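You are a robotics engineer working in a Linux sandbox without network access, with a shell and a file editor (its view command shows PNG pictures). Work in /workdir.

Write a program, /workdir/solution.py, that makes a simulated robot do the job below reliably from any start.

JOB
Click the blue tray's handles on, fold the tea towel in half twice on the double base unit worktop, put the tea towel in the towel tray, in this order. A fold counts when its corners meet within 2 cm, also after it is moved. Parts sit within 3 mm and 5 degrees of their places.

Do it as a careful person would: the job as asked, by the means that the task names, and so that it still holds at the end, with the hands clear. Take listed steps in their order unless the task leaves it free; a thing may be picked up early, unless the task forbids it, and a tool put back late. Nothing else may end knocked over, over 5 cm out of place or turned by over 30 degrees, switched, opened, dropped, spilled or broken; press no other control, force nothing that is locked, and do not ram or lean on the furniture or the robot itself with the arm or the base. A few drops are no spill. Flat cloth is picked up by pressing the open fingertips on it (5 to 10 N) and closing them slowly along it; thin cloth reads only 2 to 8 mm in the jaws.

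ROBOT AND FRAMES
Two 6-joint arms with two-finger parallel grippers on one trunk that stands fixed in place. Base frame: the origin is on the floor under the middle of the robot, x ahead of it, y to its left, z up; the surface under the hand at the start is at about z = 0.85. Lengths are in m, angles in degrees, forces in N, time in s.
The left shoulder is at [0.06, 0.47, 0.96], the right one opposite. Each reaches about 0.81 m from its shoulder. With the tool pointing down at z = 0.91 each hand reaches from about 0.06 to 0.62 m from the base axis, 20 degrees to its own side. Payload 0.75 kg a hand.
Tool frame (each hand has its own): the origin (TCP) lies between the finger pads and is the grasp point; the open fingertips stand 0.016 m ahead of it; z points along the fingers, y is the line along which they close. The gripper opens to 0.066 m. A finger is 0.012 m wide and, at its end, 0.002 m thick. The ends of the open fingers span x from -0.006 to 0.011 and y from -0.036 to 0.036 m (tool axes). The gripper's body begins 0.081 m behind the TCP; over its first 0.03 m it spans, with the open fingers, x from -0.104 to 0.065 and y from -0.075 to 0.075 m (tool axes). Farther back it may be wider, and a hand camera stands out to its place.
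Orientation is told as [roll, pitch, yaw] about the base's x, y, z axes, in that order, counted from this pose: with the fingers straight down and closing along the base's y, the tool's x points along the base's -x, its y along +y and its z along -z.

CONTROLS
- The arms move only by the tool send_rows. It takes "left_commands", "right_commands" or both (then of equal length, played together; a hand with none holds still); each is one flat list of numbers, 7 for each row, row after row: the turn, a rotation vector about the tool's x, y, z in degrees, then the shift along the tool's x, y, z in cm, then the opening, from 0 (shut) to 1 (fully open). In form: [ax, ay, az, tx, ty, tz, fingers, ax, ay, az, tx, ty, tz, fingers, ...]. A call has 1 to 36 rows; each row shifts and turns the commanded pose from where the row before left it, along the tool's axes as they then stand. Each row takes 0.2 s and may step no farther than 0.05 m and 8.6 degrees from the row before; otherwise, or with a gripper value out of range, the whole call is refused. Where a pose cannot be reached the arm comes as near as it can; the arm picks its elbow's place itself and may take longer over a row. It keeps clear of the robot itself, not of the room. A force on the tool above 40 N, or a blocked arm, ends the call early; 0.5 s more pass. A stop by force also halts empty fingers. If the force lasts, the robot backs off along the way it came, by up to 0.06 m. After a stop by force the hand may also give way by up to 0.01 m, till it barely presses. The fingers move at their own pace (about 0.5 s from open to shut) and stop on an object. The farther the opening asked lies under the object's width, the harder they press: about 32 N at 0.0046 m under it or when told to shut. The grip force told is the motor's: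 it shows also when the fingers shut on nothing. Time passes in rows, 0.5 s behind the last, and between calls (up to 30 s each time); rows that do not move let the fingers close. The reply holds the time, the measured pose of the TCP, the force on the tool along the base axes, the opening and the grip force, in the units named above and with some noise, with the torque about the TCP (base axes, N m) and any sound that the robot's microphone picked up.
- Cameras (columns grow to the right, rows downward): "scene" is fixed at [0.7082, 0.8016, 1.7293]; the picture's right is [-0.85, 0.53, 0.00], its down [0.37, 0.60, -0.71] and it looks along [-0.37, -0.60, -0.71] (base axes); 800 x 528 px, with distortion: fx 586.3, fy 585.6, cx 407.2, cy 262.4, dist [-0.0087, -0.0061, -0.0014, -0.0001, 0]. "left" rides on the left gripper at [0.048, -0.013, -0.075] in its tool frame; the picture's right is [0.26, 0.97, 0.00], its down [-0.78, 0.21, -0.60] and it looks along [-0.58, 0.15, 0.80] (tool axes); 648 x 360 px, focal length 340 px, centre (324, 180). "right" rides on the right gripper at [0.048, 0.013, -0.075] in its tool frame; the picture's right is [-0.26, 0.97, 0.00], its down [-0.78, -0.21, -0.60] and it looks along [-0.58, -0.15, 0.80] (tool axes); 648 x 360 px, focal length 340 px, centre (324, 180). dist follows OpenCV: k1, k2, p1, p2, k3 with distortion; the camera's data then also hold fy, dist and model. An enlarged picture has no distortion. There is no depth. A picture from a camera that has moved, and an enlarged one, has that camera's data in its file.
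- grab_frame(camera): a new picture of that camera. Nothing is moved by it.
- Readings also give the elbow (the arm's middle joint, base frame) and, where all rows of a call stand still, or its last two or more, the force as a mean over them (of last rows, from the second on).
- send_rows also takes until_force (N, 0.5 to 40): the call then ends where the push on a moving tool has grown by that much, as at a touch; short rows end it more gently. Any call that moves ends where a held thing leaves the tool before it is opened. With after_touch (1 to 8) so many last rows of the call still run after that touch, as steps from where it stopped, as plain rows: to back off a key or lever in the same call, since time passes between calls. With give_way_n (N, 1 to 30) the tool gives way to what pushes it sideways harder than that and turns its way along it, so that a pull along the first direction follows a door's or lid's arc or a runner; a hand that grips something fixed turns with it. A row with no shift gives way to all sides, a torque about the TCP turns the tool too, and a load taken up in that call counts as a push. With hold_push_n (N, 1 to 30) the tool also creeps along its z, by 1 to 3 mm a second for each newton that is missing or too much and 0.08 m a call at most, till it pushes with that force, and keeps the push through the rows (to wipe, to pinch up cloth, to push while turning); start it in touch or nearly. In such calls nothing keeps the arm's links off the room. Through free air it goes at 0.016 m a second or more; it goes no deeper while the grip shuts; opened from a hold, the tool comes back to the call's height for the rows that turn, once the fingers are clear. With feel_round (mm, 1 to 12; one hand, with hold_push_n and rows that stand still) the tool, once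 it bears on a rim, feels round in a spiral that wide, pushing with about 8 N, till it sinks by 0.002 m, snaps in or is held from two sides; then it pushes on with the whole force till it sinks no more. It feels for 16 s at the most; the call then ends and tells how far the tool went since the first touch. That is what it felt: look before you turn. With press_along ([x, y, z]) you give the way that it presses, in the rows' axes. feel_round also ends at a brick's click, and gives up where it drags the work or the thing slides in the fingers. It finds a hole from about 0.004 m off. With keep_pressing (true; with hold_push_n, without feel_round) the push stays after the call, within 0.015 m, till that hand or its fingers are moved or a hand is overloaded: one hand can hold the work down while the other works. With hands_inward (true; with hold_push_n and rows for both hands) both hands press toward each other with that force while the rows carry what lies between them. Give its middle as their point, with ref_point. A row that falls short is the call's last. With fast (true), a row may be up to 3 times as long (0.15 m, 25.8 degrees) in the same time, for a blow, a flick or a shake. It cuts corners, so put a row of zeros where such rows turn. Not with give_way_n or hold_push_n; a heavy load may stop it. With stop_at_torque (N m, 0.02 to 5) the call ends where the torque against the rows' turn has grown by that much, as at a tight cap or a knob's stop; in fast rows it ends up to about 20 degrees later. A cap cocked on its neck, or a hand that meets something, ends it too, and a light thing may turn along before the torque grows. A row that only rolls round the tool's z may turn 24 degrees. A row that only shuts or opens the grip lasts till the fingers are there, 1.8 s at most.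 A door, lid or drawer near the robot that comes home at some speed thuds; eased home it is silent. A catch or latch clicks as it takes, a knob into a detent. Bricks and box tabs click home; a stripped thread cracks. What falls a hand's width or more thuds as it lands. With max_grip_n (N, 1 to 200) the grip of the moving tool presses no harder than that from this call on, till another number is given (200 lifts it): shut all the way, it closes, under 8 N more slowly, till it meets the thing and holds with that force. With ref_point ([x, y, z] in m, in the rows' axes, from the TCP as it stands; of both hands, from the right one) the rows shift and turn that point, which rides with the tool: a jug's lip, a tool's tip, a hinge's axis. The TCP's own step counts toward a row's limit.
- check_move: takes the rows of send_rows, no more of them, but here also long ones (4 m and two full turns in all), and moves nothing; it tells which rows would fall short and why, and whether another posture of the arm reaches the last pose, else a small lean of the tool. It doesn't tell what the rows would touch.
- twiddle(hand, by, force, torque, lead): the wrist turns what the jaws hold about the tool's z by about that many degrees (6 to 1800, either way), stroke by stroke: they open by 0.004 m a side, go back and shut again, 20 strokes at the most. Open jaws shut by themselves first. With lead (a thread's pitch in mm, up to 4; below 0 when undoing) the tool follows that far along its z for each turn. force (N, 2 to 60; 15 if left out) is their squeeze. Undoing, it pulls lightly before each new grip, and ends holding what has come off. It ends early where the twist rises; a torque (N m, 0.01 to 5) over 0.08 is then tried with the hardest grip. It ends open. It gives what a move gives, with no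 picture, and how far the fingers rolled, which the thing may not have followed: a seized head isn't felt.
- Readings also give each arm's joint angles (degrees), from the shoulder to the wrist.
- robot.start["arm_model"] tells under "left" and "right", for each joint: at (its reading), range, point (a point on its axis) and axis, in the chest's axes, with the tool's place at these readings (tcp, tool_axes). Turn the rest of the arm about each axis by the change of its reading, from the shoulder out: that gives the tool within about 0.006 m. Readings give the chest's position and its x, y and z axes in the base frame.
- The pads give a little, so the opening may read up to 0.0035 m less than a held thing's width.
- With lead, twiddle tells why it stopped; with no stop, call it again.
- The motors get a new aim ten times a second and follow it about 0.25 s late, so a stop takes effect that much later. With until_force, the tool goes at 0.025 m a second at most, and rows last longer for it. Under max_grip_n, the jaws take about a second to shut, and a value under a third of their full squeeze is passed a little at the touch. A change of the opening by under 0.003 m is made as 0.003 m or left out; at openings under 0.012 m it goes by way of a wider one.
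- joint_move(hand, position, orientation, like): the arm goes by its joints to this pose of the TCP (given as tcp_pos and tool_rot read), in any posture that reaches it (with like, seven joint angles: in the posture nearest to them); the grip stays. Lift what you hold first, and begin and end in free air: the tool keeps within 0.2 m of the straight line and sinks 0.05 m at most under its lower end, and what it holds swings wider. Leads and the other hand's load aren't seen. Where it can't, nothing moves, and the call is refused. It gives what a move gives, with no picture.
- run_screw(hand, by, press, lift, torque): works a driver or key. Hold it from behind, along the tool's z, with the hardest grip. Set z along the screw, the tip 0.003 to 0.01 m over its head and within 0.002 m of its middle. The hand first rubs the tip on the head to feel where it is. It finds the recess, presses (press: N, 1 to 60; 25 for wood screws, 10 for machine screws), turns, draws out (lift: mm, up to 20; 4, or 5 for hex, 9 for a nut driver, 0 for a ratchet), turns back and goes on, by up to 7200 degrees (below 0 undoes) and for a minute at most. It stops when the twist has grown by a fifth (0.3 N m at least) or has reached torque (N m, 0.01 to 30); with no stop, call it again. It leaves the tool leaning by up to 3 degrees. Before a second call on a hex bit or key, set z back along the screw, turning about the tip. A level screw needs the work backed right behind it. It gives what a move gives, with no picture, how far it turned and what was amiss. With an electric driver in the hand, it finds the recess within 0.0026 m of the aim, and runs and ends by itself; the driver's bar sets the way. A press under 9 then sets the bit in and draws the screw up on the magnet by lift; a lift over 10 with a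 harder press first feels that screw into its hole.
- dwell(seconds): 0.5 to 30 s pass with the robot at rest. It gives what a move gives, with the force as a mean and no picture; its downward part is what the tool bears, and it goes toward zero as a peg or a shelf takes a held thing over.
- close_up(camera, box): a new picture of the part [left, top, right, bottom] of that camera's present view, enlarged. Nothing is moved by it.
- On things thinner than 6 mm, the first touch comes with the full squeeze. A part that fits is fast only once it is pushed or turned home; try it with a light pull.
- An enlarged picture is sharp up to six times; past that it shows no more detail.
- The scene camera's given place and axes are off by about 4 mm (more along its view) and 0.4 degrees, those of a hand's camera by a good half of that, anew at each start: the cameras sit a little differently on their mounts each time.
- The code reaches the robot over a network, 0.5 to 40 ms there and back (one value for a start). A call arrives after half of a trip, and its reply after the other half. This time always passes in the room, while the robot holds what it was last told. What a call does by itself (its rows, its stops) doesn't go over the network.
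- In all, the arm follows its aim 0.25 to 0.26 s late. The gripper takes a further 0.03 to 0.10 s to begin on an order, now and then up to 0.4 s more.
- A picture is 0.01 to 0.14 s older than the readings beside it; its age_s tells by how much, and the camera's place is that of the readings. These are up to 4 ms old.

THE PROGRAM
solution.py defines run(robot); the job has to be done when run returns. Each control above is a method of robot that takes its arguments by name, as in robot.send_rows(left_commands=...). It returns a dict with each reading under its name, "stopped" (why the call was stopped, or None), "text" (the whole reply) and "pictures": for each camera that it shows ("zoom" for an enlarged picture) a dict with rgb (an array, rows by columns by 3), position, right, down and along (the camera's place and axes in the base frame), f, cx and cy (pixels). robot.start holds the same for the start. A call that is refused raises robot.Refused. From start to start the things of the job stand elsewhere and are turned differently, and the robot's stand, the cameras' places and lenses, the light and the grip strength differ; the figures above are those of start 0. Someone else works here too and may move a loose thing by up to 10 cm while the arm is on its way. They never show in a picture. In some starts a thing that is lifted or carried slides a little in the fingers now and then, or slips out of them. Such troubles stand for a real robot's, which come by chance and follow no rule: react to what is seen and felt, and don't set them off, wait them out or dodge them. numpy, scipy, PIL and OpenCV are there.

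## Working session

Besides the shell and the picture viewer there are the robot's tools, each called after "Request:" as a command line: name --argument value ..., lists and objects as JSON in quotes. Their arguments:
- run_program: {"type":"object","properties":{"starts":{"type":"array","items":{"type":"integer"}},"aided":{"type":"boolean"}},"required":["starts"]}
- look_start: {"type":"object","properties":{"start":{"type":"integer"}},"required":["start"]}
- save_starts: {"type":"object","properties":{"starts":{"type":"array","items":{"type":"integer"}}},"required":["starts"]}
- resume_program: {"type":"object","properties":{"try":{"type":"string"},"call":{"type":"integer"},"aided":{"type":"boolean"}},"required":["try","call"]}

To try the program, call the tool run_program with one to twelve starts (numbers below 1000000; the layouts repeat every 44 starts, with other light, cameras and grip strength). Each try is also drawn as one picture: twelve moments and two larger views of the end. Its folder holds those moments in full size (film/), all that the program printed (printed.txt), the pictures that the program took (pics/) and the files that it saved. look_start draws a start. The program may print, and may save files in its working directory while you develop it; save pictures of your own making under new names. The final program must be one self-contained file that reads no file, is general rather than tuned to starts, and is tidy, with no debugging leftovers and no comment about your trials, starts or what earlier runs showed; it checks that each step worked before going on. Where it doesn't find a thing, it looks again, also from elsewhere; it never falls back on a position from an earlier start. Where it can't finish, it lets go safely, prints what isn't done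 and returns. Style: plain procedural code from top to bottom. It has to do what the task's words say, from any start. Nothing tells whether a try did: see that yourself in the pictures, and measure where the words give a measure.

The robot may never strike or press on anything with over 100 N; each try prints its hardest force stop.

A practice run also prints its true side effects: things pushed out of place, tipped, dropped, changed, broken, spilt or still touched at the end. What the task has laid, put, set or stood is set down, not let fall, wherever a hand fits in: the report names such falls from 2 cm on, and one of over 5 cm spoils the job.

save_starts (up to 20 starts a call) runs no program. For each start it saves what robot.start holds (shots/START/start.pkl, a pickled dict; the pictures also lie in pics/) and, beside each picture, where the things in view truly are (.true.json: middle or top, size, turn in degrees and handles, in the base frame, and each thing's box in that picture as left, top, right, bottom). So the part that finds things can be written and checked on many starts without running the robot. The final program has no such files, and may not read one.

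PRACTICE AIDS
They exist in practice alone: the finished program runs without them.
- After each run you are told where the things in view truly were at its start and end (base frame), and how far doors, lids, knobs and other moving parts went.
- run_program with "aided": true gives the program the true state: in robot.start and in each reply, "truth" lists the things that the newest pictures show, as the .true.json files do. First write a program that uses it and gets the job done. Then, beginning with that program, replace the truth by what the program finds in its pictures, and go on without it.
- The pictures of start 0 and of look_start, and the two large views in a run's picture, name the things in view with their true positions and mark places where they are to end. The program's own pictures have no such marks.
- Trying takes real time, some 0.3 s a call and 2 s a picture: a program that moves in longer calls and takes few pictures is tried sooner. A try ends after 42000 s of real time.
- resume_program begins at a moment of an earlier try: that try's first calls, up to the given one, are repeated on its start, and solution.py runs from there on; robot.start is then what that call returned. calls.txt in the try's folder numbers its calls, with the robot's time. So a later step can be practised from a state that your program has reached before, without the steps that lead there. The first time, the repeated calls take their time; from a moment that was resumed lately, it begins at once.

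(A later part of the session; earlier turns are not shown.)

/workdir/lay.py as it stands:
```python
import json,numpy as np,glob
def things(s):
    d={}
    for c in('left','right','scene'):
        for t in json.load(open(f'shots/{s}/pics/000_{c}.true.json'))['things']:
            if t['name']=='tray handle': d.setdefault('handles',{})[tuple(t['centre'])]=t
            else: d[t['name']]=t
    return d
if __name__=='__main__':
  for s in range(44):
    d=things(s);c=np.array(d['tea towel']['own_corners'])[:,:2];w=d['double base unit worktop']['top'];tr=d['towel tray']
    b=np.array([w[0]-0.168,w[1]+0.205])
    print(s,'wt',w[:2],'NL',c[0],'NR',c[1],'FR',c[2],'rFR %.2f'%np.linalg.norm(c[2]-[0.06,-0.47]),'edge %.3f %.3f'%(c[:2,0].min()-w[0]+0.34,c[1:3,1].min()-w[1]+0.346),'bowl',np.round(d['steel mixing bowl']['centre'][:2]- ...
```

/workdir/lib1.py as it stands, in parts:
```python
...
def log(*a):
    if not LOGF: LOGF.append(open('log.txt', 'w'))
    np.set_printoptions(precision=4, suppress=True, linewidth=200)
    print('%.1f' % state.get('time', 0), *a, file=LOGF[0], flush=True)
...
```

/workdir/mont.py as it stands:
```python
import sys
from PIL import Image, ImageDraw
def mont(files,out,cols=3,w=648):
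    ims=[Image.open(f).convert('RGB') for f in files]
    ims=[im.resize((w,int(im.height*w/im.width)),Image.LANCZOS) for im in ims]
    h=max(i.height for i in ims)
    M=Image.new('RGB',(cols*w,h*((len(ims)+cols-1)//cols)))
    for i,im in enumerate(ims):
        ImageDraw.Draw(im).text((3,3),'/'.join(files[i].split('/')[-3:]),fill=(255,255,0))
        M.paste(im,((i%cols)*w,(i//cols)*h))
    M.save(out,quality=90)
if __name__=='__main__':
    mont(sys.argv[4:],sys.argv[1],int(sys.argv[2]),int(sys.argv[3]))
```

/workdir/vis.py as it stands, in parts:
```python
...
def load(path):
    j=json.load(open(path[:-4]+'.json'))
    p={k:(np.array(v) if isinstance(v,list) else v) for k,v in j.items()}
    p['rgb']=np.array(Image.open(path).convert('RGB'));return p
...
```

```bash
cd /workdir; cat exph.py; echo ------; cat exp.py
```

```text
def unit(v):
    v = v * [1, 1, 0]
    return v / np.linalg.norm(v)


def flat(p): return np.r_[p[:2], TOP]


def heading(v): return np.degrees(np.arctan2(v[1], v[0]))


def way(degrees): return turn(UP, degrees)[:, 0]


def park(robot):
    move(robot, {'left': at_tip([0.25, 0.28, 1.08], lean(-40, 0)), 'right': at_tip([0.28, -0.22, 1.05], lean(40, 0))})


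def level(robot, spots):
    hands = list(spots)
    move(robot, {h: (*at_tip(P + 0.04 * UP, rolled(R, 5)), 1.) for h, (P, R) in spots.items()}, {h: at_tip(P + 0.028 * UP, rolled(R, 5)) for h, (P, R) in spots.items()}, {h: at_tip(P + 0.016 * UP, rolled(R, 5)) for h, (P, R) in spots.items()})
    lag = {h: (aim[h][0] - pose(h)[0]) for h in hands}
    z, rl = {h: [] for h in hands}, {h: [] for h in hands}
    for a in (5, -5):
        move(robot, {h: pressed(h, *at_tip(P + 0.004 * UP + lag[h], rolled(R, a)), 4) for h, (P, R) in spots.items()}, step=0.012)
        for h in hands:
            z[h].append(tip(h)[2]); rl[h].append(pose(h)[1][2, 1])
    out = {}
    for h, (P, R) in spots.items():
        s = (rl[h][0] + rl[h][1]) / 2 - (z[h][0] - z[h][1]) / (2 * 0.034)
        z0 = z[h][0] - 0.034 * (rl[h][0] - s)
        out[h] = np.degrees(s), z0
        log('LEVEL', h, 'roll %.2f z0 %.4f' % out[h])
    move(robot, {h: (at_tip(tip(h) + 0.03 * UP, R)[0], R) for h, (P, R) in spots.items()})
    return out


def pinch(robot, spots, lev, width, inward, force=7):
    g = width / JAW; hands = list(spots)
    T = {h: (np.r_[P[:2], lev[h][1]], rolled(R, lev[h][0])) for h, (P, R) in spots.items()}
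    move(robot, {h: at_tip(P + 0.035 * UP, R) for h, (P, R) in T.items()}, {h: (*at_tip(P + 0.034 * UP, R), g) for h, (P, R) in T.items()}, {h: at_tip(P + 0.022 * UP, R) for h, (P, R) in T.items()}, {h: at_tip(P + 0.010 * UP, R) for h, (P, R) in T.items()})
    lag = {h: (aim[h][0] - pose(h)[0], aim[h][1] @ pose(h)[1].T) for h in hands}
    move(robot, {h: pressed(h, at_tip(P, R)[0] + lag[h][0], lag[h][1] @ R, force) for h, (P, R) in T.items()}, step=0.012)
    show('press', hands)
    at = {h: tip(h) for h in hands}
    for h in hands: robot.grab_frame(camera=h)
    play(robot, {h: [(aim[h][0] + inward[h] * s, aim[h][1], x) for s, x in ((0.3, g), (0.65, 0.), (1, 0.), (1, 0.), (1, 0.))] for h in hands}, max_grip_n=20)
    show('shut', hands)
    return T, at


def best_line(c):
    g, e = flat(c[0] + c[3]) - flat(c[1] + c[2]), flat(c[2] + c[3]) - flat(c[0] + c[1])
    k = np.cross(g, UP)[:2]
    t = np.r_[np.linalg.eigh(np.outer(k, k) + np.outer(e[:2], e[:2]))[1][:, 0], 0]
    return t * np.sign(t @ g)
------

SIDE = {'left': 1, 'right': -1}


def drape(robot, held, start, n, length, tag):
    """held: offsets and axes by hand. Hang the cloth, lay its free end at start and half of it along n."""
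    def leg(x, z): return {h: reaching(h, flat(start) + o + x * n + z * UP, R) for h, (o, R) in held.items()}
    mid = flat(np.mean([tip(h) for h in held], 0))
    up = lambda x, z: {h: reaching(h, mid + o + x * n + z * UP, R) for h, (o, R) in held.items()}
    move(robot, up(0, 0.05), up(0.02, 0.18), leg(-0.02, length + 0.03), rest=1); show('up' + tag); snap(robot, 'up' + tag, start + 0.1 * UP)
    run = length * 0.56
    move(robot, leg(-0.03, length - 0.005), leg(0.01, length - 0.02), leg(run, length - run - 0.01), step=0.03); show('half' + tag)
    return snap(robot, 'half' + tag, start + 0.07 * n)


def land(robot, goal, n, tag, width, force):
    def leg(x, z): return {h: reaching(h, P + x * n + z * UP, R) for h, (P, R) in goal.items()}
    move(robot, leg(0.06, 0.085), leg(0.02, 0.05), step=0.025)
    for h in goal: robot.grab_frame(camera=h)
    move(robot, leg(0.003, 0.035), leg(0, 0.024), step=0.012)
    lag = {h: (aim[h][0] - pose(h)[0], aim[h][1] @ pose(h)[1].T) for h in goal}; show('above' + tag); snap(robot, 'above' + tag, goal['left'][0] / 2 + goal['right'][0] / 2)
    G = leg(0, 0)
    move(robot, {h: (G[h][0] + lag[h][0], lag[h][1] @ G[h][1]) for h in goal}, step=0.012); show('down' + tag)
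    rel = {h: tip(h) for h in goal}
    move(robot, {h: pressed(h, aim[h][0] - 0.005 * UP, aim[h][1], force) for h in goal}, step=0.012); show('spread' + tag)
    rel = {h: tip(h) for h in goal}
    play(robot, {h: [(*aim[h], w / JAW) for w in (0.013, 0.013, 0.02, 0.028, 0.036, width, width)] for h in goal})
    move(robot, {h: (aim[h][0] + 0.06 * UP, aim[h][1]) for h in goal}, step=0.025)
    return rel


def slide(robot, points, before, after):
    """Move the cloth, pressed at the points, from one (place, heading) to another."""
    spin = (after[1] - before[1] + 180) % 360 - 180
    def at(h, s, z):
        P = before[0] + (after[0] - before[0]) * np.sin(s * np.pi / 2) + turn(UP, spin * s) @ (points[h] - before[0])
        out = unit(P - SHOULDER[h])
        return reaching(h, P + z * UP, turn(np.cross(out, UP), 22) @ lean(heading(out) + spin * (s - 0.5), 0))
    move(robot, {h: (*at(h, 0, 0.07), 0.) for h in points}, {h: at(h, 0, 0.02) for h in points})
    move(robot, {h: pressed(h, *at(h, 0, 0.003), 4) for h in points}, step=0.015)
    off = {h: flat(tip(h)) - flat(points[h]) for h in points}
    count = int(max(np.linalg.norm(at(h, 1, 0)[0] - at(h, 0, 0)[0]) for h in points) / 0.015) + 3
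    move(robot, *[{h: pressed(h, *at(h, s, 0.003), 4) for h in points} for s in np.linspace(0, 1, count)[1:]], step=0.03); show('slid')
    for _ in range(2):
        e = {h: flat(at(h, 1, 0)[0] + at(h, 1, 0)[1] @ TIP + turn(UP, spin) @ off[h]) - flat(tip(h)) for h in points}
        if max(np.linalg.norm(x) for x in e.values()) > 0.002: move(robot, {h: (aim[h][0] + e[h], aim[h][1]) for h in points})
    snap(robot, 'slid', after[0])
    move(robot, {h: reaching(h, tip(h) + 0.06 * UP, aim[h][1]) for h in points})



worst = lambda c: 'max %.0f' % (1000 * np.linalg.norm(c[:, None] - c, axis=2).max())
X, Y = np.eye(3)[:2]
mm = lambda x: np.round(np.asarray(x) * 1000).astype(int).tolist()


def pleat(robot, near, edge, c, v):
    outer, inner, force, width = [(0.008, 0.042, 3, 0.046), (0.008, 0.042, 6, 0.056), (0.012, 0.052, 3, 0.056)][v % 3]
    log('PLEAT', outer, inner, force, width)
    mid = c.mean(0); u = unit(c[0] - c[1]); n = np.cross(u, UP); yaw = heading(n); m_ = (outer + inner) / 2
    own = {'left': 0, 'right': 1}; low = {'left': 3, 'right': 2}
    spots = {h: (c[own[h]] + (m_ + 0.003) * n - 0.016 * SIDE[h] * u, lean(yaw - 90 * SIDE[h], -5 if h == 'left' else 12)) for h in HANDS}
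    move(robot, {h: reaching(h, P + 0.16 * UP, R) for h, (P, R) in spots.items()}, {h: reaching(h, P + 0.08 * UP, R) for h, (P, R) in spots.items()})
    lev = level(robot, {h: (P + 0.025 * n - 0.02 * SIDE[h] * u, R) for h, (P, R) in spots.items()})
    T, at = pinch(robot, spots, lev, inner - outer, {h: 0 * n for h in HANDS})
    snap(robot, 'pinched', mid)
    grip = {h: flat(at[h]) + 0.001 * -SIDE[h] * u for h in HANDS}; O = (grip['left'] + grip['right']) / 2
    start = np.array([near + 0.035, edge + 0.012 + 0.181 + 0.017, TOP]); S = turn(UP, 0 - yaw)
    c1 = drape(robot, {h: (S @ (grip[h] - O), S @ T[h][1]) for h in HANDS}, start, S @ n, 0.301 - inner + 0.012, '1')
    t = best_line(c); m = c - 2 * np.outer((c - mid) @ np.cross(t, UP), np.cross(t, UP))
    Q = [flat(c1[3]), flat(c1[2])]; S = turn(UP, heading(Q[0] - Q[1]) - heading(m[3] - m[2]))
    put = lambda p: S @ (p - (m[2] + m[3]) / 2) + (Q[0] + Q[1]) / 2
    goal = {h: (put(grip[h]) + (lev[h][1] - TOP + 0.008) * UP, S @ T[h][1]) for h in HANDS}
    rel = land(robot, goal, S @ n, '1', width, force)
    park(robot)
    c2 = snap(robot, 'FOLD1', mid - 0.07 * n)
    for h in HANDS:
        log('RES1', h, 'miss', mm(c2[own[h]] - c2[low[h]]), 'landing', mm(c2[own[h]] - S @ (c[own[h]] - grip[h]) - flat(rel[h])), 'hand', mm(rel[h] - goal[h][0]), 'low moved', mm(c2[low[h]] - c1[low[h]]))
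    Rp, Lp = flat((c2[1] + c2[2]) / 2), flat((c2[0] + c2[3]) / 2); u = unit(Lp - Rp); n = np.cross(u, UP); C = (Rp + Lp) / 2 + 0.075 * n
    sigma = 20; end = np.array([near + 0.06, max(-0.01, edge + 0.105), TOP]); s = way(sigma)
    slide(robot, {'left': C + 0.08 * u + 0.035 * n, 'right': C - 0.12 * u - 0.02 * n}, (C, heading(u)), (end + 0.181 * s, sigma))
    park(robot)
    c = snap(robot, 'TURNED', end + 0.18 * s)
    u = unit(c[0] + c[3] - c[1] - c[2]); n = np.cross(u, UP); pair, other = [1, 2], [0, 3]
    H, G = flat(c[pair].mean(0)), flat(c[other].mean(0)); s = u; a = n; yaw = heading(s)
    spots = {'left': (H + (m_ + 0.004) * s + 0.018 * a, lean(yaw - 90, 32)), 'right': (H + (m_ - 0.004) * s + 0.132 * a, lean(yaw + 90, 34))}
    move(robot, {h: reaching(h, P + 0.07 * UP, R) for h, (P, R) in spots.items()})
    lev = level(robot, {h: (P + 0.025 * s, R) for h, (P, R) in spots.items()})
    T, at = pinch(robot, spots, lev, inner - outer, {h: 0 * s for h in HANDS})
    snap(robot, 'pinched2', H + 0.05 * a, 200)
    grip = {h: flat(at[h]) for h in HANDS}; O = (grip['left'] + grip['right']) / 2
    start = end - 0.01 * s
    c1 = drape(robot, {h: (grip[h] - O, T[h][1]) for h in HANDS}, start, s, 0.363 - inner + 0.012, '2')
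    Q = flat(c1[other].mean(0))
    goal = {h: (Q + grip[h] - H + (lev[h][1] - TOP + 0.011) * UP, T[h][1]) for h in HANDS}
    rel = land(robot, goal, s, '2', width, force)
    park(robot)
    c2 = snap(robot, 'FOLD2', Q + 0.09 * s + 0.07 * a, 220)
    log('RES2', worst(c2), mm(c2 - c2.mean(0)), 'miss', mm(c2[pair].mean(0) - c2[other].mean(0)), 'landing', mm(c2[pair].mean(0) - (H - grip['left']) - flat(rel['left'])), 'low moved', mm((c2 - c1)[other].mean(0)), 'low at', mm(Q - start))


def scoop(robot, points, tilt, roll, tag):
    """points: where the lower fingertip takes the overhanging tab."""
    R = {h: turn(Y, -roll) @ lean(-90 * SIDE[h], tilt[h]) for h in points}; jaw = turn(Y, -roll) @ X
    def at(x, z, w): return {h: (*at_tip(P + x * X + z * UP + jaw * w / 2, R[h]), w / JAW) for h, P in points.items()}
    move(robot, at(-0.035, 0.07, JAW), at(-0.035, 0.02, JAW), at(-0.035, -0.022, JAW), at(-0.002, -0.026, JAW), step=0.025); show('under' + tag)
    for h in points: robot.grab_frame(camera=h)
    move(robot, at(-0.002, -0.008, JAW), step=0.01)
    lag = {h: aim[h][0] - pose(h)[0] for h in points}
    ws = [0.066, 0.066, 0.058, 0.05, 0.042, 0.034, 0.026, 0.019, 0.013, 0.013, 0.013]
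    paths = {h: [(at(0, 0.003, w)[h][0] + lag[h], R[h], w0 / JAW) for w, w0 in zip(ws[1:], ws)] for h in points}
    play(robot, paths); show('narrow' + tag)
    for h in points: robot.grab_frame(camera=h)
    play(robot, {h: [(*aim[h], 0.)] * 3 for h in points}, max_grip_n=25); show('shut' + tag)
    for h in points: robot.grab_frame(camera=h)
    return {h: tip(h) for h in points}


def carry(robot, goal, tilt, roll, back, wipe, tag):
    start = {h: flat(tip(h)) for h in goal}; half = np.mean([np.linalg.norm(flat(goal[h]) - start[h]) for h in goal]) / 2
    def leg(s, z, r, w=0.): return {h: (*reaching(h, start[h] + s * (flat(goal[h]) - start[h]) + z * UP, turn(Y, -r) @ lean(-90 * SIDE[h], tilt[h])), w) for h in goal}
    move(robot, leg(0.04, 0.025, roll * .8), leg(0.2, 0.47 * half, roll / 2), leg(0.4, 0.85 * half, roll / 4), leg(0.5, 0.92 * half, 0), step=0.025); snap(robot, 'top' + tag, start['left'] / 2 + goal['right'] / 2)
    move(robot, leg(0.62, 0.84 * half, 0), leg(0.8, 0.5 * half, back / 2), leg(0.93, 0.035, back), leg(0.965, 0.025, back), step=0.02); show('above' + tag)
    lag = {h: aim[h][0] - pose(h)[0] for h in goal}; G = leg(1, goal['left'][2] - TOP, back)
    move(robot, {h: (G[h][0] + lag[h], G[h][1]) for h in goal}, step=0.012); show('down' + tag); c = snap(robot, 'down' + tag, goal['left'] / 2 + goal['right'] / 2)
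    rel = {h: tip(h) for h in goal}
    move(robot, {h: (aim[h][0] + 0.004 * X, aim[h][1], 0.25) for h in goal}, {h: (aim[h][0] + 0.01 * X, aim[h][1], 0.25) for h in goal}, {h: reaching(h, tip(h) + (0.012 + wipe) * X + 0.002 * UP, aim[h][1]) for h in goal}, {h: reaching(h, tip(h) + (0.012 + wipe) * X + 0.06 * UP, aim[h][1]) for h in goal}, step=0.02)
    return rel


def edge_fold(robot, near, edge, c, v):
    over, roll, back, wipe = [(0.02, 35, 0, 0.025), (0.026, 35, 0, 0.0), (0.02, 45, -10, 0.025)][v % 3]
    log('EDGE', over, roll, back, wipe)
    u = unit(c[0] - c[1]); n = np.cross(u, UP); N = (c[0] + c[1]) / 2
    slide(robot, {'left': c[0] + 0.055 * n - 0.06 * u, 'right': c[1] + 0.055 * n + 0.05 * u}, (N, heading(u)), (np.array([near - over, edge + 0.2, TOP]), 90))
    move(robot, {h: reaching(h, tip(h) + 0.04 * UP - 0.03 * X, aim[h][1]) for h in HANDS})
    c0 = snap(robot, 'overhang', N); log('RES over', mm(c0[:2, 0] - near), mm(c0[:2, 2] - TOP))
    flatc = (c - (c[2] + c[3]) / 2) @ turn(UP, heading(c0[3] - c0[2]) - heading(c[3] - c[2])).T + flat((c0[2] + c0[3]) / 2); c = flatc; mid = c.mean(0)
    own = {'left': 0, 'right': 1}; low = {'left': 3, 'right': 2}; tilt = {'left': 0, 'right': 22}
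    pts = {h: np.array([near - 0.005, c[own[h]][1] - 0.013 * SIDE[h], TOP]) for h in HANDS}
    at = scoop(robot, pts, tilt, roll, '1'); snap(robot, 'scooped', N)
    t = best_line(c); k = np.cross(t, UP); mirror = lambda p: p - 2 * ((p - mid) @ k) * k
    goal = {h: mirror(pts[h]) + 0.009 * UP for h in HANDS}
    rel = carry(robot, goal, tilt, roll, back, wipe, '1')
    park(robot)
    c2 = snap(robot, 'FOLD1', mid + 0.07 * n)
    for h in HANDS:
        log('RES1', h, 'miss', mm(c2[own[h]] - c2[low[h]]), 'landing', mm(c2[own[h]] - mirror(c[own[h]]) - flat(rel[h]) + flat(goal[h])), 'hand', mm(rel[h] - goal[h]), 'low moved', mm(c2[low[h]] - c0[low[h]]))
    Rp, Lp = flat((c2[1] + c2[2]) / 2), flat((c2[0] + c2[3]) / 2); u = unit(Lp - Rp); n = np.cross(u, UP); C = (Rp + Lp) / 2 - 0.075 * n
    end = np.array([near - over - 0.002, max(0, edge + 0.1), TOP])
    slide(robot, {'left': C + 0.09 * u + 0.03 * n, 'right': C - 0.125 * u - 0.03 * n}, (C, heading(u)), (end + 0.181 * X, 0))
    move(robot, {h: reaching(h, tip(h) + 0.04 * UP + 0.08 * SIDE[h] * Y, aim[h][1]) for h in HANDS})
    c = snap(robot, 'TURNED', end + 0.18 * X); pair, other = [1, 2], [0, 3]
    log('RES turned', mm(c[1:3, 0] - near), mm(c[1:3, 2] - TOP), mm(c[0] - c[3]), mm(c[1] - c[2]))
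    H, G = flat(c[pair].mean(0)), flat(c[other].mean(0)); s = unit(G - H); H = G - 0.362 * s; mid = (G + H) / 2; mirror = lambda p: p - 2 * ((p - mid) @ s) * s
    pts = {'right': np.array([near - 0.005, H[1] + 0.017, TOP]), 'left': np.array([near - 0.005, H[1] + 0.135, TOP])}; tilt = {h: 32 for h in HANDS}
    move(robot, {h: at_tip(pts[h] + 0.1 * UP + 0.04 * SIDE[h] * Y, lean(-90 * SIDE[h], 32)) for h in HANDS})
    at = scoop(robot, pts, tilt, roll, '2'); snap(robot, 'scooped2', H, 220)
    goal = {h: mirror(pts[h]) + 0.013 * UP for h in HANDS}
    rel = carry(robot, goal, tilt, roll, 0, wipe, '2')
    park(robot)
    c2 = snap(robot, 'FOLD2', G - 0.09 * s + 0.07 * Y, 220)
    log('RES2', worst(c2), mm(c2 - c2.mean(0)), 'miss', mm(c2[pair].mean(0) - c2[other].mean(0)), 'hand', mm(rel['right'] - goal['right']), 'low moved', mm((c2 - c)[other].mean(0)))


def run(robot):
    begin(robot); v = variant() % 6
    w = truth('double base unit worktop')[0]['top']; near, edge = w[0] - 0.34, w[1] - 0.346
    c = np.array([flat(p) for p in np.array(truth('tea towel')[0]['own_corners'])])
    (pleat if v < 3 else edge_fold)(robot, near, edge, c, v)
```

```bash
cd /workdir; cat lg.sh; ls runs/017_start132 runs/017_start132/film runs/017_start132/pics | head -100; cat runs/017_start132/log.txt | cut -c1-260
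```

```text
#!/bin/bash
# lg.sh run pattern starts...
r=$1; p=$2; shift; shift
for s in "$@"; do echo "== $s $(head -1 runs/${r}_start$s/log.txt | cut -c1-60)"; grep -E "$p" runs/${r}_start$s/log.txt | sed -E "s/TOWEL \[\[.*\]\] L/L/; s/tip \[[^]]*\] lag \[[^]]*\] //; s/\{'centre.*top_z': //; s/'lies_open': //" | cut -c1-${W:-130}; done
runs/017_start132:
calls.txt
film
film.png
log.txt
pics
printed.txt
rec.pkl
solution.py

runs/017_start132/film:
00_0s.png
01_5s.png
02_11s.png
03_17s.png
04_23s.png
05_28s.png
06_36s.png
07_42s.png
08_49s.png
09_57s.png
10_63s.png
11_63s.png

runs/017_start132/pics:
000_left.json
000_left.png
000_right.json
000_right.png
000_scene.json
000_scene.png
006_zoom.json
006_zoom.png
009_zoom.json
009_zoom.png
012_left.json
012_left.png
013_right.json
013_right.png
016_left.json
016_left.png
017_right.json
017_right.png
020_left.json
020_left.png
021_right.json
021_right.png
022_zoom.json
022_zoom.png
024_zoom.json
024_zoom.png
028_zoom.json
028_zoom.png
032_zoom.json
032_zoom.png
039_zoom.json
039_zoom.png
042_zoom.json
042_zoom.png
046_right.json
046_right.png
047_left.json
047_left.png
051_right.json
051_right.png
052_left.json
052_left.png
054_right.json
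054_right.png
055_left.json
055_left.png
056_zoom.json
056_zoom.png
058_zoom.json
058_zoom.png
062_zoom.json
062_zoom.png
066_zoom.json
066_zoom.png
0.0 EDGE 0.02 35 0 0.025
5.4 slid left tip [0.2949 0.2104 0.8528] lag [-4.2  1.8 -3.3] roll -0.09 F [4.4, -2.2, 2.0] T [-0.01, -0.02, -0.02] w 0.0 24.9 
5.4 slid right tip [ 0.3021 -0.0409  0.8562] lag [-10.6  -4.1  -8.9] roll -0.28 F [3.8, 3.2, 7.4] T [0.06, -0.04, 0.03] w 0.0 24.8 
6.1 slid TOWEL [[0.241, 0.271, 0.853], [0.239, -0.093, 0.854], [0.54, -0.108, 0.852], [0.538, 0.257, 0.851]] L [297. -14.  -2.] R [301. -15.  -2.] max 483 {'centre': [0.398, 0.075, 0.851], 'top_z': 0.86, 'lies_open': 1.0}
8.0 overhang TOWEL [[0.234, 0.267, 0.848], [0.235, -0.097, 0.852], [0.536, -0.113, 0.852], [0.534, 0.252, 0.851]] L [300. -15.   3.] R [301. -16.   0.] max 485 {'centre': [0.394, 0.071, 0.851], 'top_z': 0.854, 'lies_open': 1.0}
8.0 RES over [-24, -23] [-2, 2]
11.3 under1 left tip [0.2738 0.2538 0.8448] lag [ 4.3 -0.9 -1.9] roll 35.1 F [-7.9, 4.6, 5.6] T [0.15, 0.25, 0.04] w 0.066 0.0 
11.3 under1 right tip [ 0.2626 -0.0808  0.8437] lag [15.3 -3.  -0.8] roll -34.66 F [-11.4, -7.7, 5.4] T [-0.22, 0.41, -0.06] w 0.066 0.1 
15.7 narrow1 left tip [0.2636 0.2502 0.8656] lag [-1.   1.2 -4.3] roll 35.39 F [-0.1, 0.5, 0.0] T [-0.1, 0.0, 0.0] w 0.013 0.1 
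15.7 narrow1 right tip [ 0.2431 -0.0818  0.8535] lag [28.8 -4.3 15.4] roll -32.91 F [-15.8, -3.8, -9.2] T [0.02, 0.35, 0.01] w 0.0158 9.4 
17.3    RESYNC right None [-0.0341  0.0051 -0.0163] 4.3 
17.3 shut1 left tip [0.2633 0.2502 0.865 ] lag [-0.7  1.3 -3.7] roll 35.3 F [-0.3, -0.3, 2.3] T [-0.05, 0.08, -0.03] w 0.0018 32.7 
17.3 shut1 right tip [ 0.2378 -0.081   0.8526] lag [0. 0. 0.] roll -32.72 F [-21.2, -8.1, -0.6] T [-0.06, 0.34, -0.13] w 0.0025 33.1 
17.3 scooped TOWEL [[0.253, 0.262, 0.886], [0.239, -0.095, 0.867], [0.527, -0.12, 0.851], [0.535, 0.245, 0.851]] L [282. -17. -35.] R [288. -25. -16.] max 471 {'centre': [0.391, 0.068, 0.851], 'top_z': 0.886, 'lies_open': 1.0}
20.0 top1 TOWEL [[0.388, 0.259, 0.995], [0.397, -0.106, 1.011], [0.538, -0.121, 0.849], [0.532, 0.242, 0.851]] L [ 144.  -17. -144.] R [ 141.  -15. -162.] max 434 {'centre': [0.431, 0.062, 0.887], 'top_z': 1.013, 'lies_open': 0.57}
22.6    RESYNC right None [ 0.0259 -0.0129  0.0265] 3.3 
22.6 above1 left tip [0.5044 0.2395 0.8751] lag [ 8.4  8.7 -0.2] roll -0.9 F [-6.5, 2.1, -0.3] T [-0.07, 0.01, 0.08] w 0.0018 33.0 
22.6 above1 right tip [ 0.5274 -0.1006  0.9015] lag [0. 0. 0.] roll -1.56 F [-7.7, -2.3, -0.6] T [0.03, -0.06, -0.06] w 0.0015 29.9 
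24.0 down1 left tip [0.5231 0.248  0.8595] lag [ 7.1  8.8 -0.8] roll -0.7 F [-6.2, 1.1, 0.9] T [-0.05, -0.03, 0.07] w 0.0018 33.0 
24.0 down1 right tip [ 0.5174 -0.0928  0.8642] lag [-6.6  4.5 -5.2] roll -0.55 F [-0.2, 2.2, 2.0] T [0.05, 0.04, -0.09] w 0.0015 29.8 
24.0 down1 TOWEL [[0.525, 0.262, 0.883], [0.518, -0.102, 0.882], [0.538, -0.118, 0.852], [0.532, 0.246, 0.851]] L [  7. -16. -32.] R [ 20. -16. -30.] max 381 {'centre': [0.473, 0.066, 0.854], 'top_z': 0.885, 'lies_open': 0.51}
28.3 FOLD1 TOWEL [[0.555, 0.256, 0.851], [0.561, -0.101, 0.851], [0.537, -0.119, 0.851], [0.532, 0.245, 0.851]] L [-23. -11.   0.] R [-24. -18.   0.] max 375 {'centre': [0.474, 0.064, 0.852], 'top_z': 0.866, 'lies_open': 0.53}
28.3 RES1 left miss [23, 11, 0] landing [12, -4, 1] hand [1, 0, 1] low moved [-2, -7, 0]
28.3 RES1 right miss [24, 18, 0] landing [26, 5, 1] hand [7, -4, 5] low moved [1, -6, -1]
35.8 slid left tip [ 0.5102 -0.0262  0.8523] lag [-5.9 -2.  -4.9] roll 18.91 F [6.3, -6.4, 5.8] T [0.1, 0.01, 0.03] w 0.0 19.2 
35.8 slid right tip [0.307  0.0237 0.8565] lag [-16.7   4.3  -9.6] roll 15.53 F [-1.4, -6.0, 9.1] T [0.02, 0.08, 0.05] w 0.0 23.4 
37.2 slid TOWEL [[0.604, -0.089, 0.851], [0.262, -0.095, 0.851], [0.243, -0.072, 0.849], [0.594, -0.065, 0.851]] L [-10.  24.   0.] R [-19.  23.  -2.] max 361 {'centre': [0.42, -0.004, 0.853], 'top_z': 0.868, 'lies_open': 0.52}
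39.3 TURNED TOWEL [[0.603, -0.085, 0.851], [0.26, -0.102, 0.851], [0.24, -0.079, 0.847], [0.592, -0.061, 0.851]] L [-11.  24.   0.] R [-20.  23.  -4.] max 363 {'centre': [0.416, -0.006, 0.853], 'top_z': 0.868, 'lies_open': 0.52}
39.3 RES turned [2, -18] [1, -3] [11, -24, 0] [20, -23, 4]
44.5 under2 left tip [0.2751 0.0468 0.8463] lag [ 2.9 -3.1 -3.3] roll 35.19 F [-2.7, 3.1, 2.2] T [0.01, -0.08, 0.01] w 0.066 0.0 
44.5 under2 right tip [ 0.2595 -0.0722  0.8404] lag [18.3 -1.6  2.5] roll -34.99 F [-14.3, -8.4, 8.7] T [-0.17, 0.47, 0.05] w 0.066 0.7 
49.0    RESYNC right None [-0.0344  0.0017 -0.026 ] 5.7 
49.0 narrow2 left tip [0.2637 0.0398 0.8663] lag [-1.7 -0.2 -2.9] roll 35.12 F [0.7, 0.1, 0.0] T [-0.05, 0.06, -0.02] w 0.0127 0.1 
49.0 narrow2 right tip [ 0.241  -0.0731  0.8478] lag [0. 0. 0.] roll -32.36 F [-18.8, -2.3, -0.1] T [-0.02, 0.39, 0.08] w 0.0187 19.4 
50.7 shut2 left tip [0.2634 0.0402 0.8663] lag [-1.4 -0.5 -2.9] roll 35.16 F [-0.1, -0.5, 1.5] T [0.04, 0.0, 0.03] w 0.002 33.7 
50.7 shut2 right tip [ 0.2402 -0.0725  0.8484] lag [ 0.7 -0.6 -0.6] roll -32.25 F [-23.8, -8.7, -0.1] T [-0.32, 0.18, -0.27] w 0.017 21.2 
50.7 scooped2 TOWEL [[0.605, -0.084, 0.851], [0.255, -0.099, 0.851], [0.24, -0.076, 0.856], [0.594, -0.06, 0.851]] L [-11.  24.   0.] R [-15.  23.   5.] max 365 {'centre': [0.416, -0.006, 0.854], 'top_z': 0.893, 'lies_open': 0.52}
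52.5    RESYNC left stopped in row 4 (right hand): the held thing left the tool; the commanded pose is now the measured one [-0.1297 -0.0058 -0.1123] 23.6 stopped in row 4 (right hand): the held thing left the tool; the commanded pose is now the measured one
52.5    RESYNC right stopped in row 4 (right hand): the held thing left the tool; the commanded pose is now the measured one [-0.1028 -0.0193 -0.088 ] 27.6 stopped in row 4 (right hand): the held thing left the tool; the commanded pose is now the measured one
52.5 top2 TOWEL [[0.607, -0.083, 0.851], [0.25, -0.082, 0.851], [0.237, -0.059, 0.863], [0.595, -0.06, 0.851]] L [-12.  23.   0.] R [-13.  23.  12.] max 371 {'centre': [0.418, -0.004, 0.856], 'top_z': 0.915, 'lies_open': 0.49}
57.0 above2 left tip [0.5537 0.0584 0.8747] lag [2.3 0.6 0.3] roll 1.25 F [-9.5, 5.1, 0.2] T [0.07, 0.05, 0.0] w 0.002 32.7 
57.0 above2 right tip [ 0.5617 -0.0546  0.8717] lag [ 5.  -3.8  3.3] roll -3.75 F [-5.9, -3.7, 1.0] T [-0.05, 0.06, -0.02] w 0.0 0.0 
57.9 down2 left tip [0.5654 0.0567 0.8653] lag [ 3.7  3.5 -2. ] roll 3.19 F [-8.0, 3.3, -0.2] T [0.07, 0.1, -0.02] w 0.002 32.7 
57.9 down2 right tip [ 0.5786 -0.0568  0.8633] lag [ 5.  -4.8  3. ] roll -6.02 F [-6.1, -3.5, 1.3] T [-0.1, 0.08, -0.01] w 0.0 0.0 
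57.9 down2 TOWEL [[0.606, -0.091, 0.851], [0.499, -0.062, 0.854], [0.479, 0.01, 0.873], [0.596, -0.066, 0.851]] L [-10.  25.   0.] R [-20.  72.  19.] max 164 {'centre': [0.503, 0.009, 0.859], 'top_z': 0.892, 'lies_open': 0.26}
62.6 FOLD2 TOWEL [[0.617, -0.095, 0.851], [0.517, -0.06, 0.855], [0.548, -0.057, 0.855], [0.608, -0.07, 0.851]] L [-9. 25.  0.] R [31.  3.  0.] max 106 {'centre': [0.523, 0.013, 0.858], 'top_z': 0.882, 'lies_open': 0.27}
62.6 RES2 max 106 [[44, -24, -2], [-55, 11, 2], [-24, 14, 2], [35, 1, -2]] miss [-80, 24, 4] hand [0, 1, 0] low moved [15, -10, 0]
```

View /workdir/start0/pics/000_scene.png

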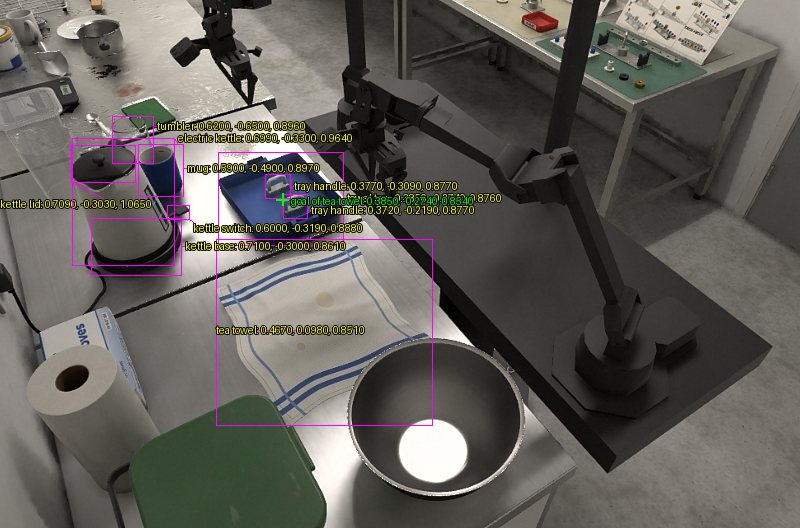

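```bash
cd /workdir; R=runs/017_start132; python3 mont.py v/m.jpg 3 560 $R/film/02_11s.png $R/film/03_17s.png $R/film/07_42s.png $R/film/08_49s.png $R/pics/013_right.png $R/pics/017_right.png $R/pics/021_right.png $R/pics/046_right.png $R/pics/051_right.png; for s in runs/017_start*; do echo $s; head -1 $s/log.txt; grep -E "under|narrow" $s/log.txt | cut -c1-150; done
```

```text
runs/017_start0
0.0 PLEAT 0.008 0.042 3 0.046
runs/017_start109
0.0 PLEAT 0.012 0.052 3 0.056
runs/017_start132
0.0 EDGE 0.02 35 0 0.025
11.3 under1 left tip [0.2738 0.2538 0.8448] lag [ 4.3 -0.9 -1.9] roll 35.1 F [-7.9, 4.6, 5.6] T [0.15, 0.25, 0.04] w 0.066 0.0 
11.3 under1 right tip [ 0.2626 -0.0808  0.8437] lag [15.3 -3.  -0.8] roll -34.66 F [-11.4, -7.7, 5.4] T [-0.22, 0.41, -0.06] w 0.066 0.1 
15.7 narrow1 left tip [0.2636 0.2502 0.8656] lag [-1.   1.2 -4.3] roll 35.39 F [-0.1, 0.5, 0.0] T [-0.1, 0.0, 0.0] w 0.013 0.1 
15.7 narrow1 right tip [ 0.2431 -0.0818  0.8535] lag [28.8 -4.3 15.4] roll -32.91 F [-15.8, -3.8, -9.2] T [0.02, 0.35, 0.01] w 0.0158 9.4 
44.5 under2 left tip [0.2751 0.0468 0.8463] lag [ 2.9 -3.1 -3.3] roll 35.19 F [-2.7, 3.1, 2.2] T [0.01, -0.08, 0.01] w 0.066 0.0 
44.5 under2 right tip [ 0.2595 -0.0722  0.8404] lag [18.3 -1.6  2.5] roll -34.99 F [-14.3, -8.4, 8.7] T [-0.17, 0.47, 0.05] w 0.066 0.7 
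49.0 narrow2 left tip [0.2637 0.0398 0.8663] lag [-1.7 -0.2 -2.9] roll 35.12 F [0.7, 0.1, 0.0] T [-0.05, 0.06, -0.02] w 0.0127 0.1 
49.0 narrow2 right tip [ 0.241  -0.0731  0.8478] lag [0. 0. 0.] roll -32.36 F [-18.8, -2.3, -0.1] T [-0.02, 0.39, 0.08] w 0.0187 19.4 
runs/017_start179
0.0 EDGE 0.026 35 0 0.0
11.5 under1 left tip [0.269  0.2536 0.8429] lag [9.1 0.5 0. ] roll 35.0 F [-18.1, 9.3, 15.0] T [0.3, 0.78, -0.1] w 0.0661 0.1 
11.5 under1 right tip [ 0.2773 -0.0859  0.8427] lag [0.8 2.3 0.3] roll -35.28 F [-1.5, -3.6, 1.1] T [0.05, 0.02, -0.14] w 0.0661 0.0 
16.1 narrow1 left tip [0.2492 0.2549 0.8543] lag [16.7 -0.6 10.4] roll 32.7 F [-14.8, 1.5, -9.7] T [0.0, 0.43, 0.07] w 0.0162 10.7 
16.1 narrow1 right tip [ 0.2647 -0.0809  0.8672] lag [-5.   0.2 -0.6] roll -35.56 F [1.2, 2.4, 0.7] T [0.05, 0.03, 0.07] w 0.0134 0.1 
43.5 under2 left tip [0.2552 0.0487 0.8418] lag [22.4  5.2  1. ] roll 34.31 F [-10.3, 5.1, 3.2] T [0.03, 0.17, 0.03] w 0.0661 0.2 
43.5 under2 right tip [ 0.2775 -0.0671  0.8415] lag [0.6 3.4 1.5] roll -35.6 F [-3.1, -4.0, 2.9] T [-0.02, -0.05, -0.06] w 0.0661 0.1 
47.5 narrow2 left tip [0.2831 0.0567 0.8711] lag [-2.9  0.7 -3.3] roll 35.46 F [0.4, -2.3, 0.3] T [0.03, 0.04, -0.1] w 0.0134 0.1 
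47.5 narrow2 right tip [ 0.2646 -0.0609  0.8682] lag [-5.8  1.1 -0.5] roll -35.36 F [0.4, 0.4, -1.0] T [0.03, 0.05, 0.03] w 0.0132 0.1 
runs/017_start241
0.0 EDGE 0.02 45 -10 0.025
11.4 under1 left tip [0.2663 0.2082 0.847 ] lag [ 8.2 -1.1  0.4] roll 45.2 F [-14.6, 7.1, 11.6] T [0.27, 0.56, -0.03] w 0.066 0.1 
11.4 under1 right tip [ 0.2746 -0.1325  0.8479] lag [-0.1  2.8 -0.5] roll -45.73 F [-5.1, -5.8, 3.6] T [-0.1, 0.14, -0.03] w 0.0656 0.3 
15.6 narrow1 left tip [0.2692 0.2083 0.8691] lag [-3.8 -2.7 -0.7] roll 45.7 F [0.3, 0.8, 1.6] T [-0.01, 0.07, -0.07] w 0.0131 0.0 
15.6 narrow1 right tip [ 0.2624 -0.1257  0.8674] lag [-5.3  0.  -2.2] roll -46.0 F [1.1, -0.3, 1.7] T [-0.04, 0.03, 0.11] w 0.0134 0.0 
47.5 under2 left tip [0.2638 0.062  0.8456] lag [10.5 -1.3  1.7] roll 45.3 F [-8.6, 7.4, 5.5] T [0.12, 0.14, 0.03] w 0.0659 1.3 
47.5 under2 right tip [ 0.2717 -0.0588  0.8462] lag [2.8 1.6 1.2] roll -45.66 F [-4.3, -4.4, 3.6] T [-0.07, 0.11, 0.0] w 0.066 0.3 
51.7 narrow2 left tip [0.2444 0.0574 0.8556] lag [0. 0. 0.] roll 43.48 F [-1.4, -0.3, -0.7] T [0.03, -0.03, 0.04] w 0.0118 1.2 stopped in row 10 (left
51.7 narrow2 right tip [ 0.2657 -0.055   0.8712] lag [0. 0. 0.] roll -45.63 F [0.7, -0.4, -0.1] T [0.03, 0.03, 0.04] w 0.013 0.1 stopped in row 10 (le
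runs/017_start47
0.0 PLEAT 0.008 0.042 6 0.056
```

View /workdir/v/m.jpg

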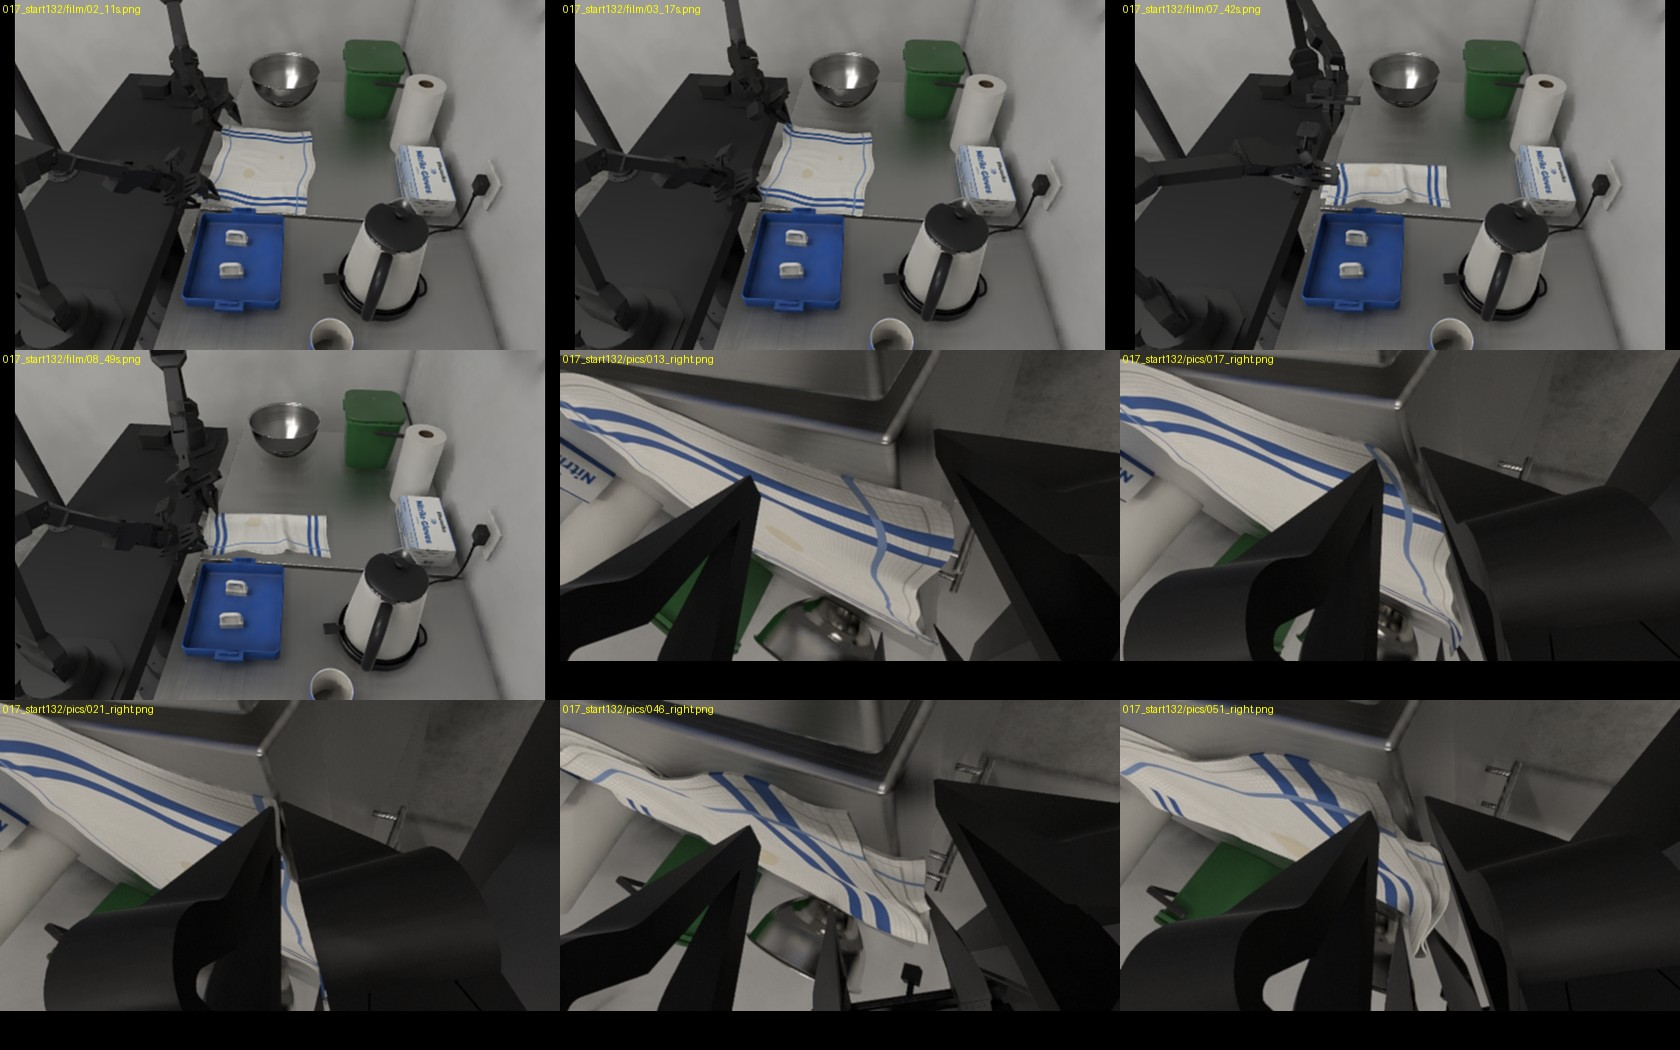

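```bash
cd /workdir; cat > pj.py <<'EOF'
import json, sys, numpy as np, cv2
def cam(f):
    j = json.load(open(f.replace('.png', '.json')))
    return j
def proj(j, P):
    d = np.asarray(P, float) - j['position']; z = d @ j['along']
    return np.stack([j['cx'] + j['f'] * (d @ j['right']) / z, j['cy'] + j['f'] * (d @ j['down']) / z], -1)
EOF
cat runs/017_start132/pics/022_zoom.json; python3 - <<'EOF'
import sys; sys.path.insert(0,'/workdir')
from pj import *
for f,pts in (('022',[[0.2633,0.2502,0.865],[0.2378,-0.081,0.8526],[0.258,-0.111,0.85],[0.239,-0.095,0.867],[0.253,0.262,0.886],[0.527,-0.12,0.851]]),('056',[[0.2634,0.0402,0.8663],[0.2402,-0.0725,0.8484],[0.258,-0.111,0.85],[0.24,-0.076,0.856],[0.255,-0.099,0.851],[0.605,-0.084,0.851]])):
    p='/workdir/runs/017_start132/pics/%s_zoom.png'%f
    j=cam(p); im=cv2.imread(p); print(im.shape)
    for P,c in zip(pts,[(0,0,255),(0,0,255),(0,255,0),(255,0,255),(255,0,255),(255,0,255)]):
        u=proj(j,P); cv2.circle(im,tuple(int(x) for x in u),3,c,-1)
    cv2.imwrite('/workdir/v/z%s.png'%f,im)
EOF
python3 mont.py v/m.jpg 2 900 v/z022.png v/z056.png
```

```text
{"position": [0.5403, -0.7544, 1.6241], "right": [0.996, 0.089, 0.0], "down": [0.0624, -0.6986, -0.7128], "along": [-0.0634, 0.71, -0.7014], "f": 1342.5, "cx": 578.5, "cy": 339.9, "age_s": 0.042}(525, 800, 3)
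(525, 800, 3)
```

View /workdir/v/m.jpg

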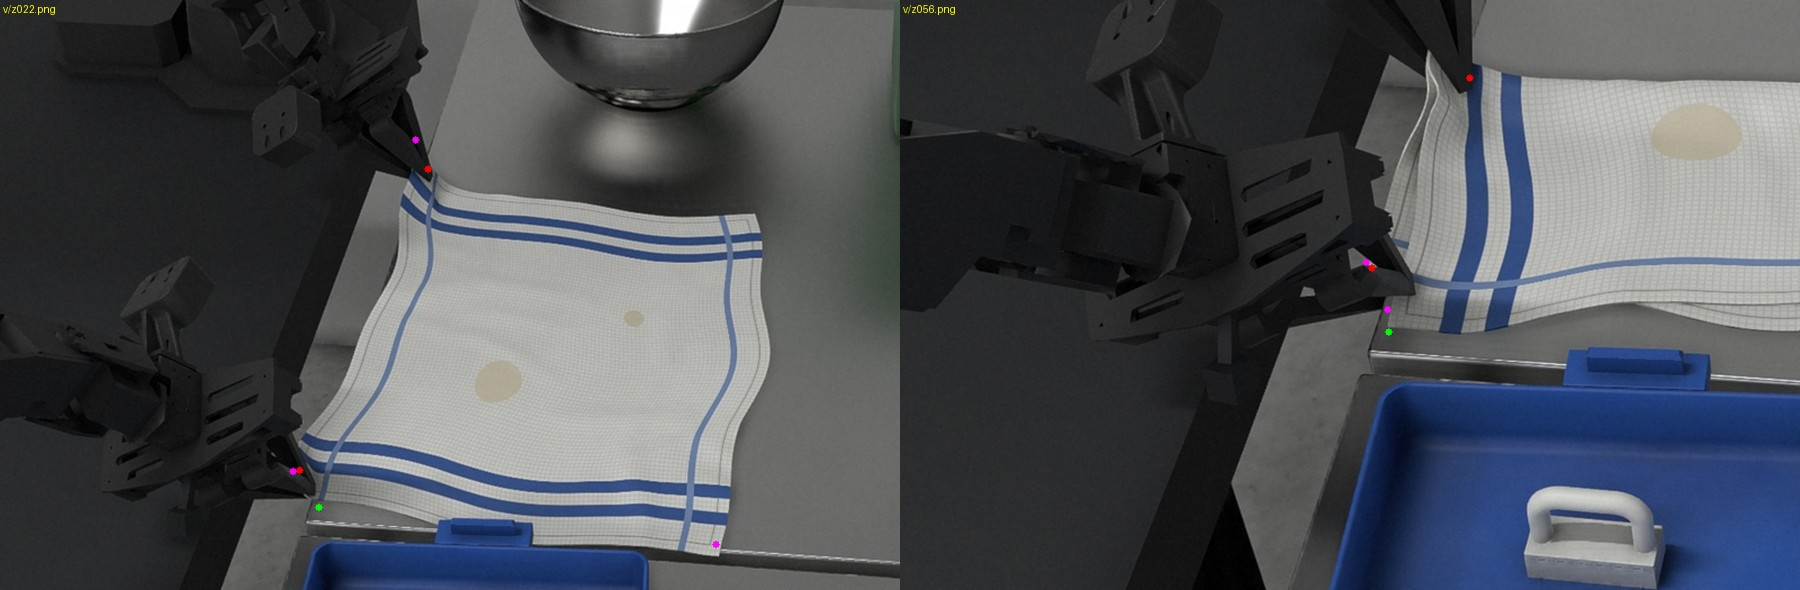

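```bash
cd /workdir; python3 - <<'EOF'
import sys,glob,pickle,re; sys.path.insert(0,'/workdir')
from pj import *
import lay
out=[]
for s in (132,179,241):
    T=json.load(open('shots/%d/pics/000_scene.true.json'%(s%44))) if False else None
    th=lay.things(s%44)
    w=[t for t in th if t['name']=='double base unit worktop'][0]; print(w)
    near,edge=w['top'][0]-0.34,w['top'][1]-0.346
    L=open('runs/017_start%d/log.txt'%s).read()
    c=np.array(eval(re.search(r'overhang TOWEL (\[\[.*?\]\])',L).group(1)))
    for f in sorted(glob.glob('runs/017_start%d/pics/01[23]_*t.png'%s)):
        j=cam(f); im=cv2.imread(f)
        for y in np.arange(edge,edge+0.69,0.005):
            P=np.array([near,y,0.85])
            if (P-j['position'])@j['along']>0.01: cv2.circle(im,tuple(int(x) for x in proj(j,P)),1,(0,255,0),-1)
        for x in np.arange(near,near+0.4,0.005):
            P=np.array([x,edge,0.85])
            if (P-j['position'])@j['along']>0.01: cv2.circle(im,tuple(int(x) for x in proj(j,P)),1,(0,255,255),-1)
        for P in c:
            if (P-j['position'])@j['along']>0.01: cv2.circle(im,tuple(int(x) for x in proj(j,P)),4,(255,0,255),-1)
        n='v/o%d_%s'%(s,f.split('/')[-1]); cv2.imwrite(n,im); out.append(n)
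import os; os.system('python3 mont.py v/m.jpg 2 648 '+' '.join(out))
EOF
```

```text
Traceback (most recent call last):
  File "<stdin>", line 8, in <module>
TypeError: string indices must be integers, not 'str'
```

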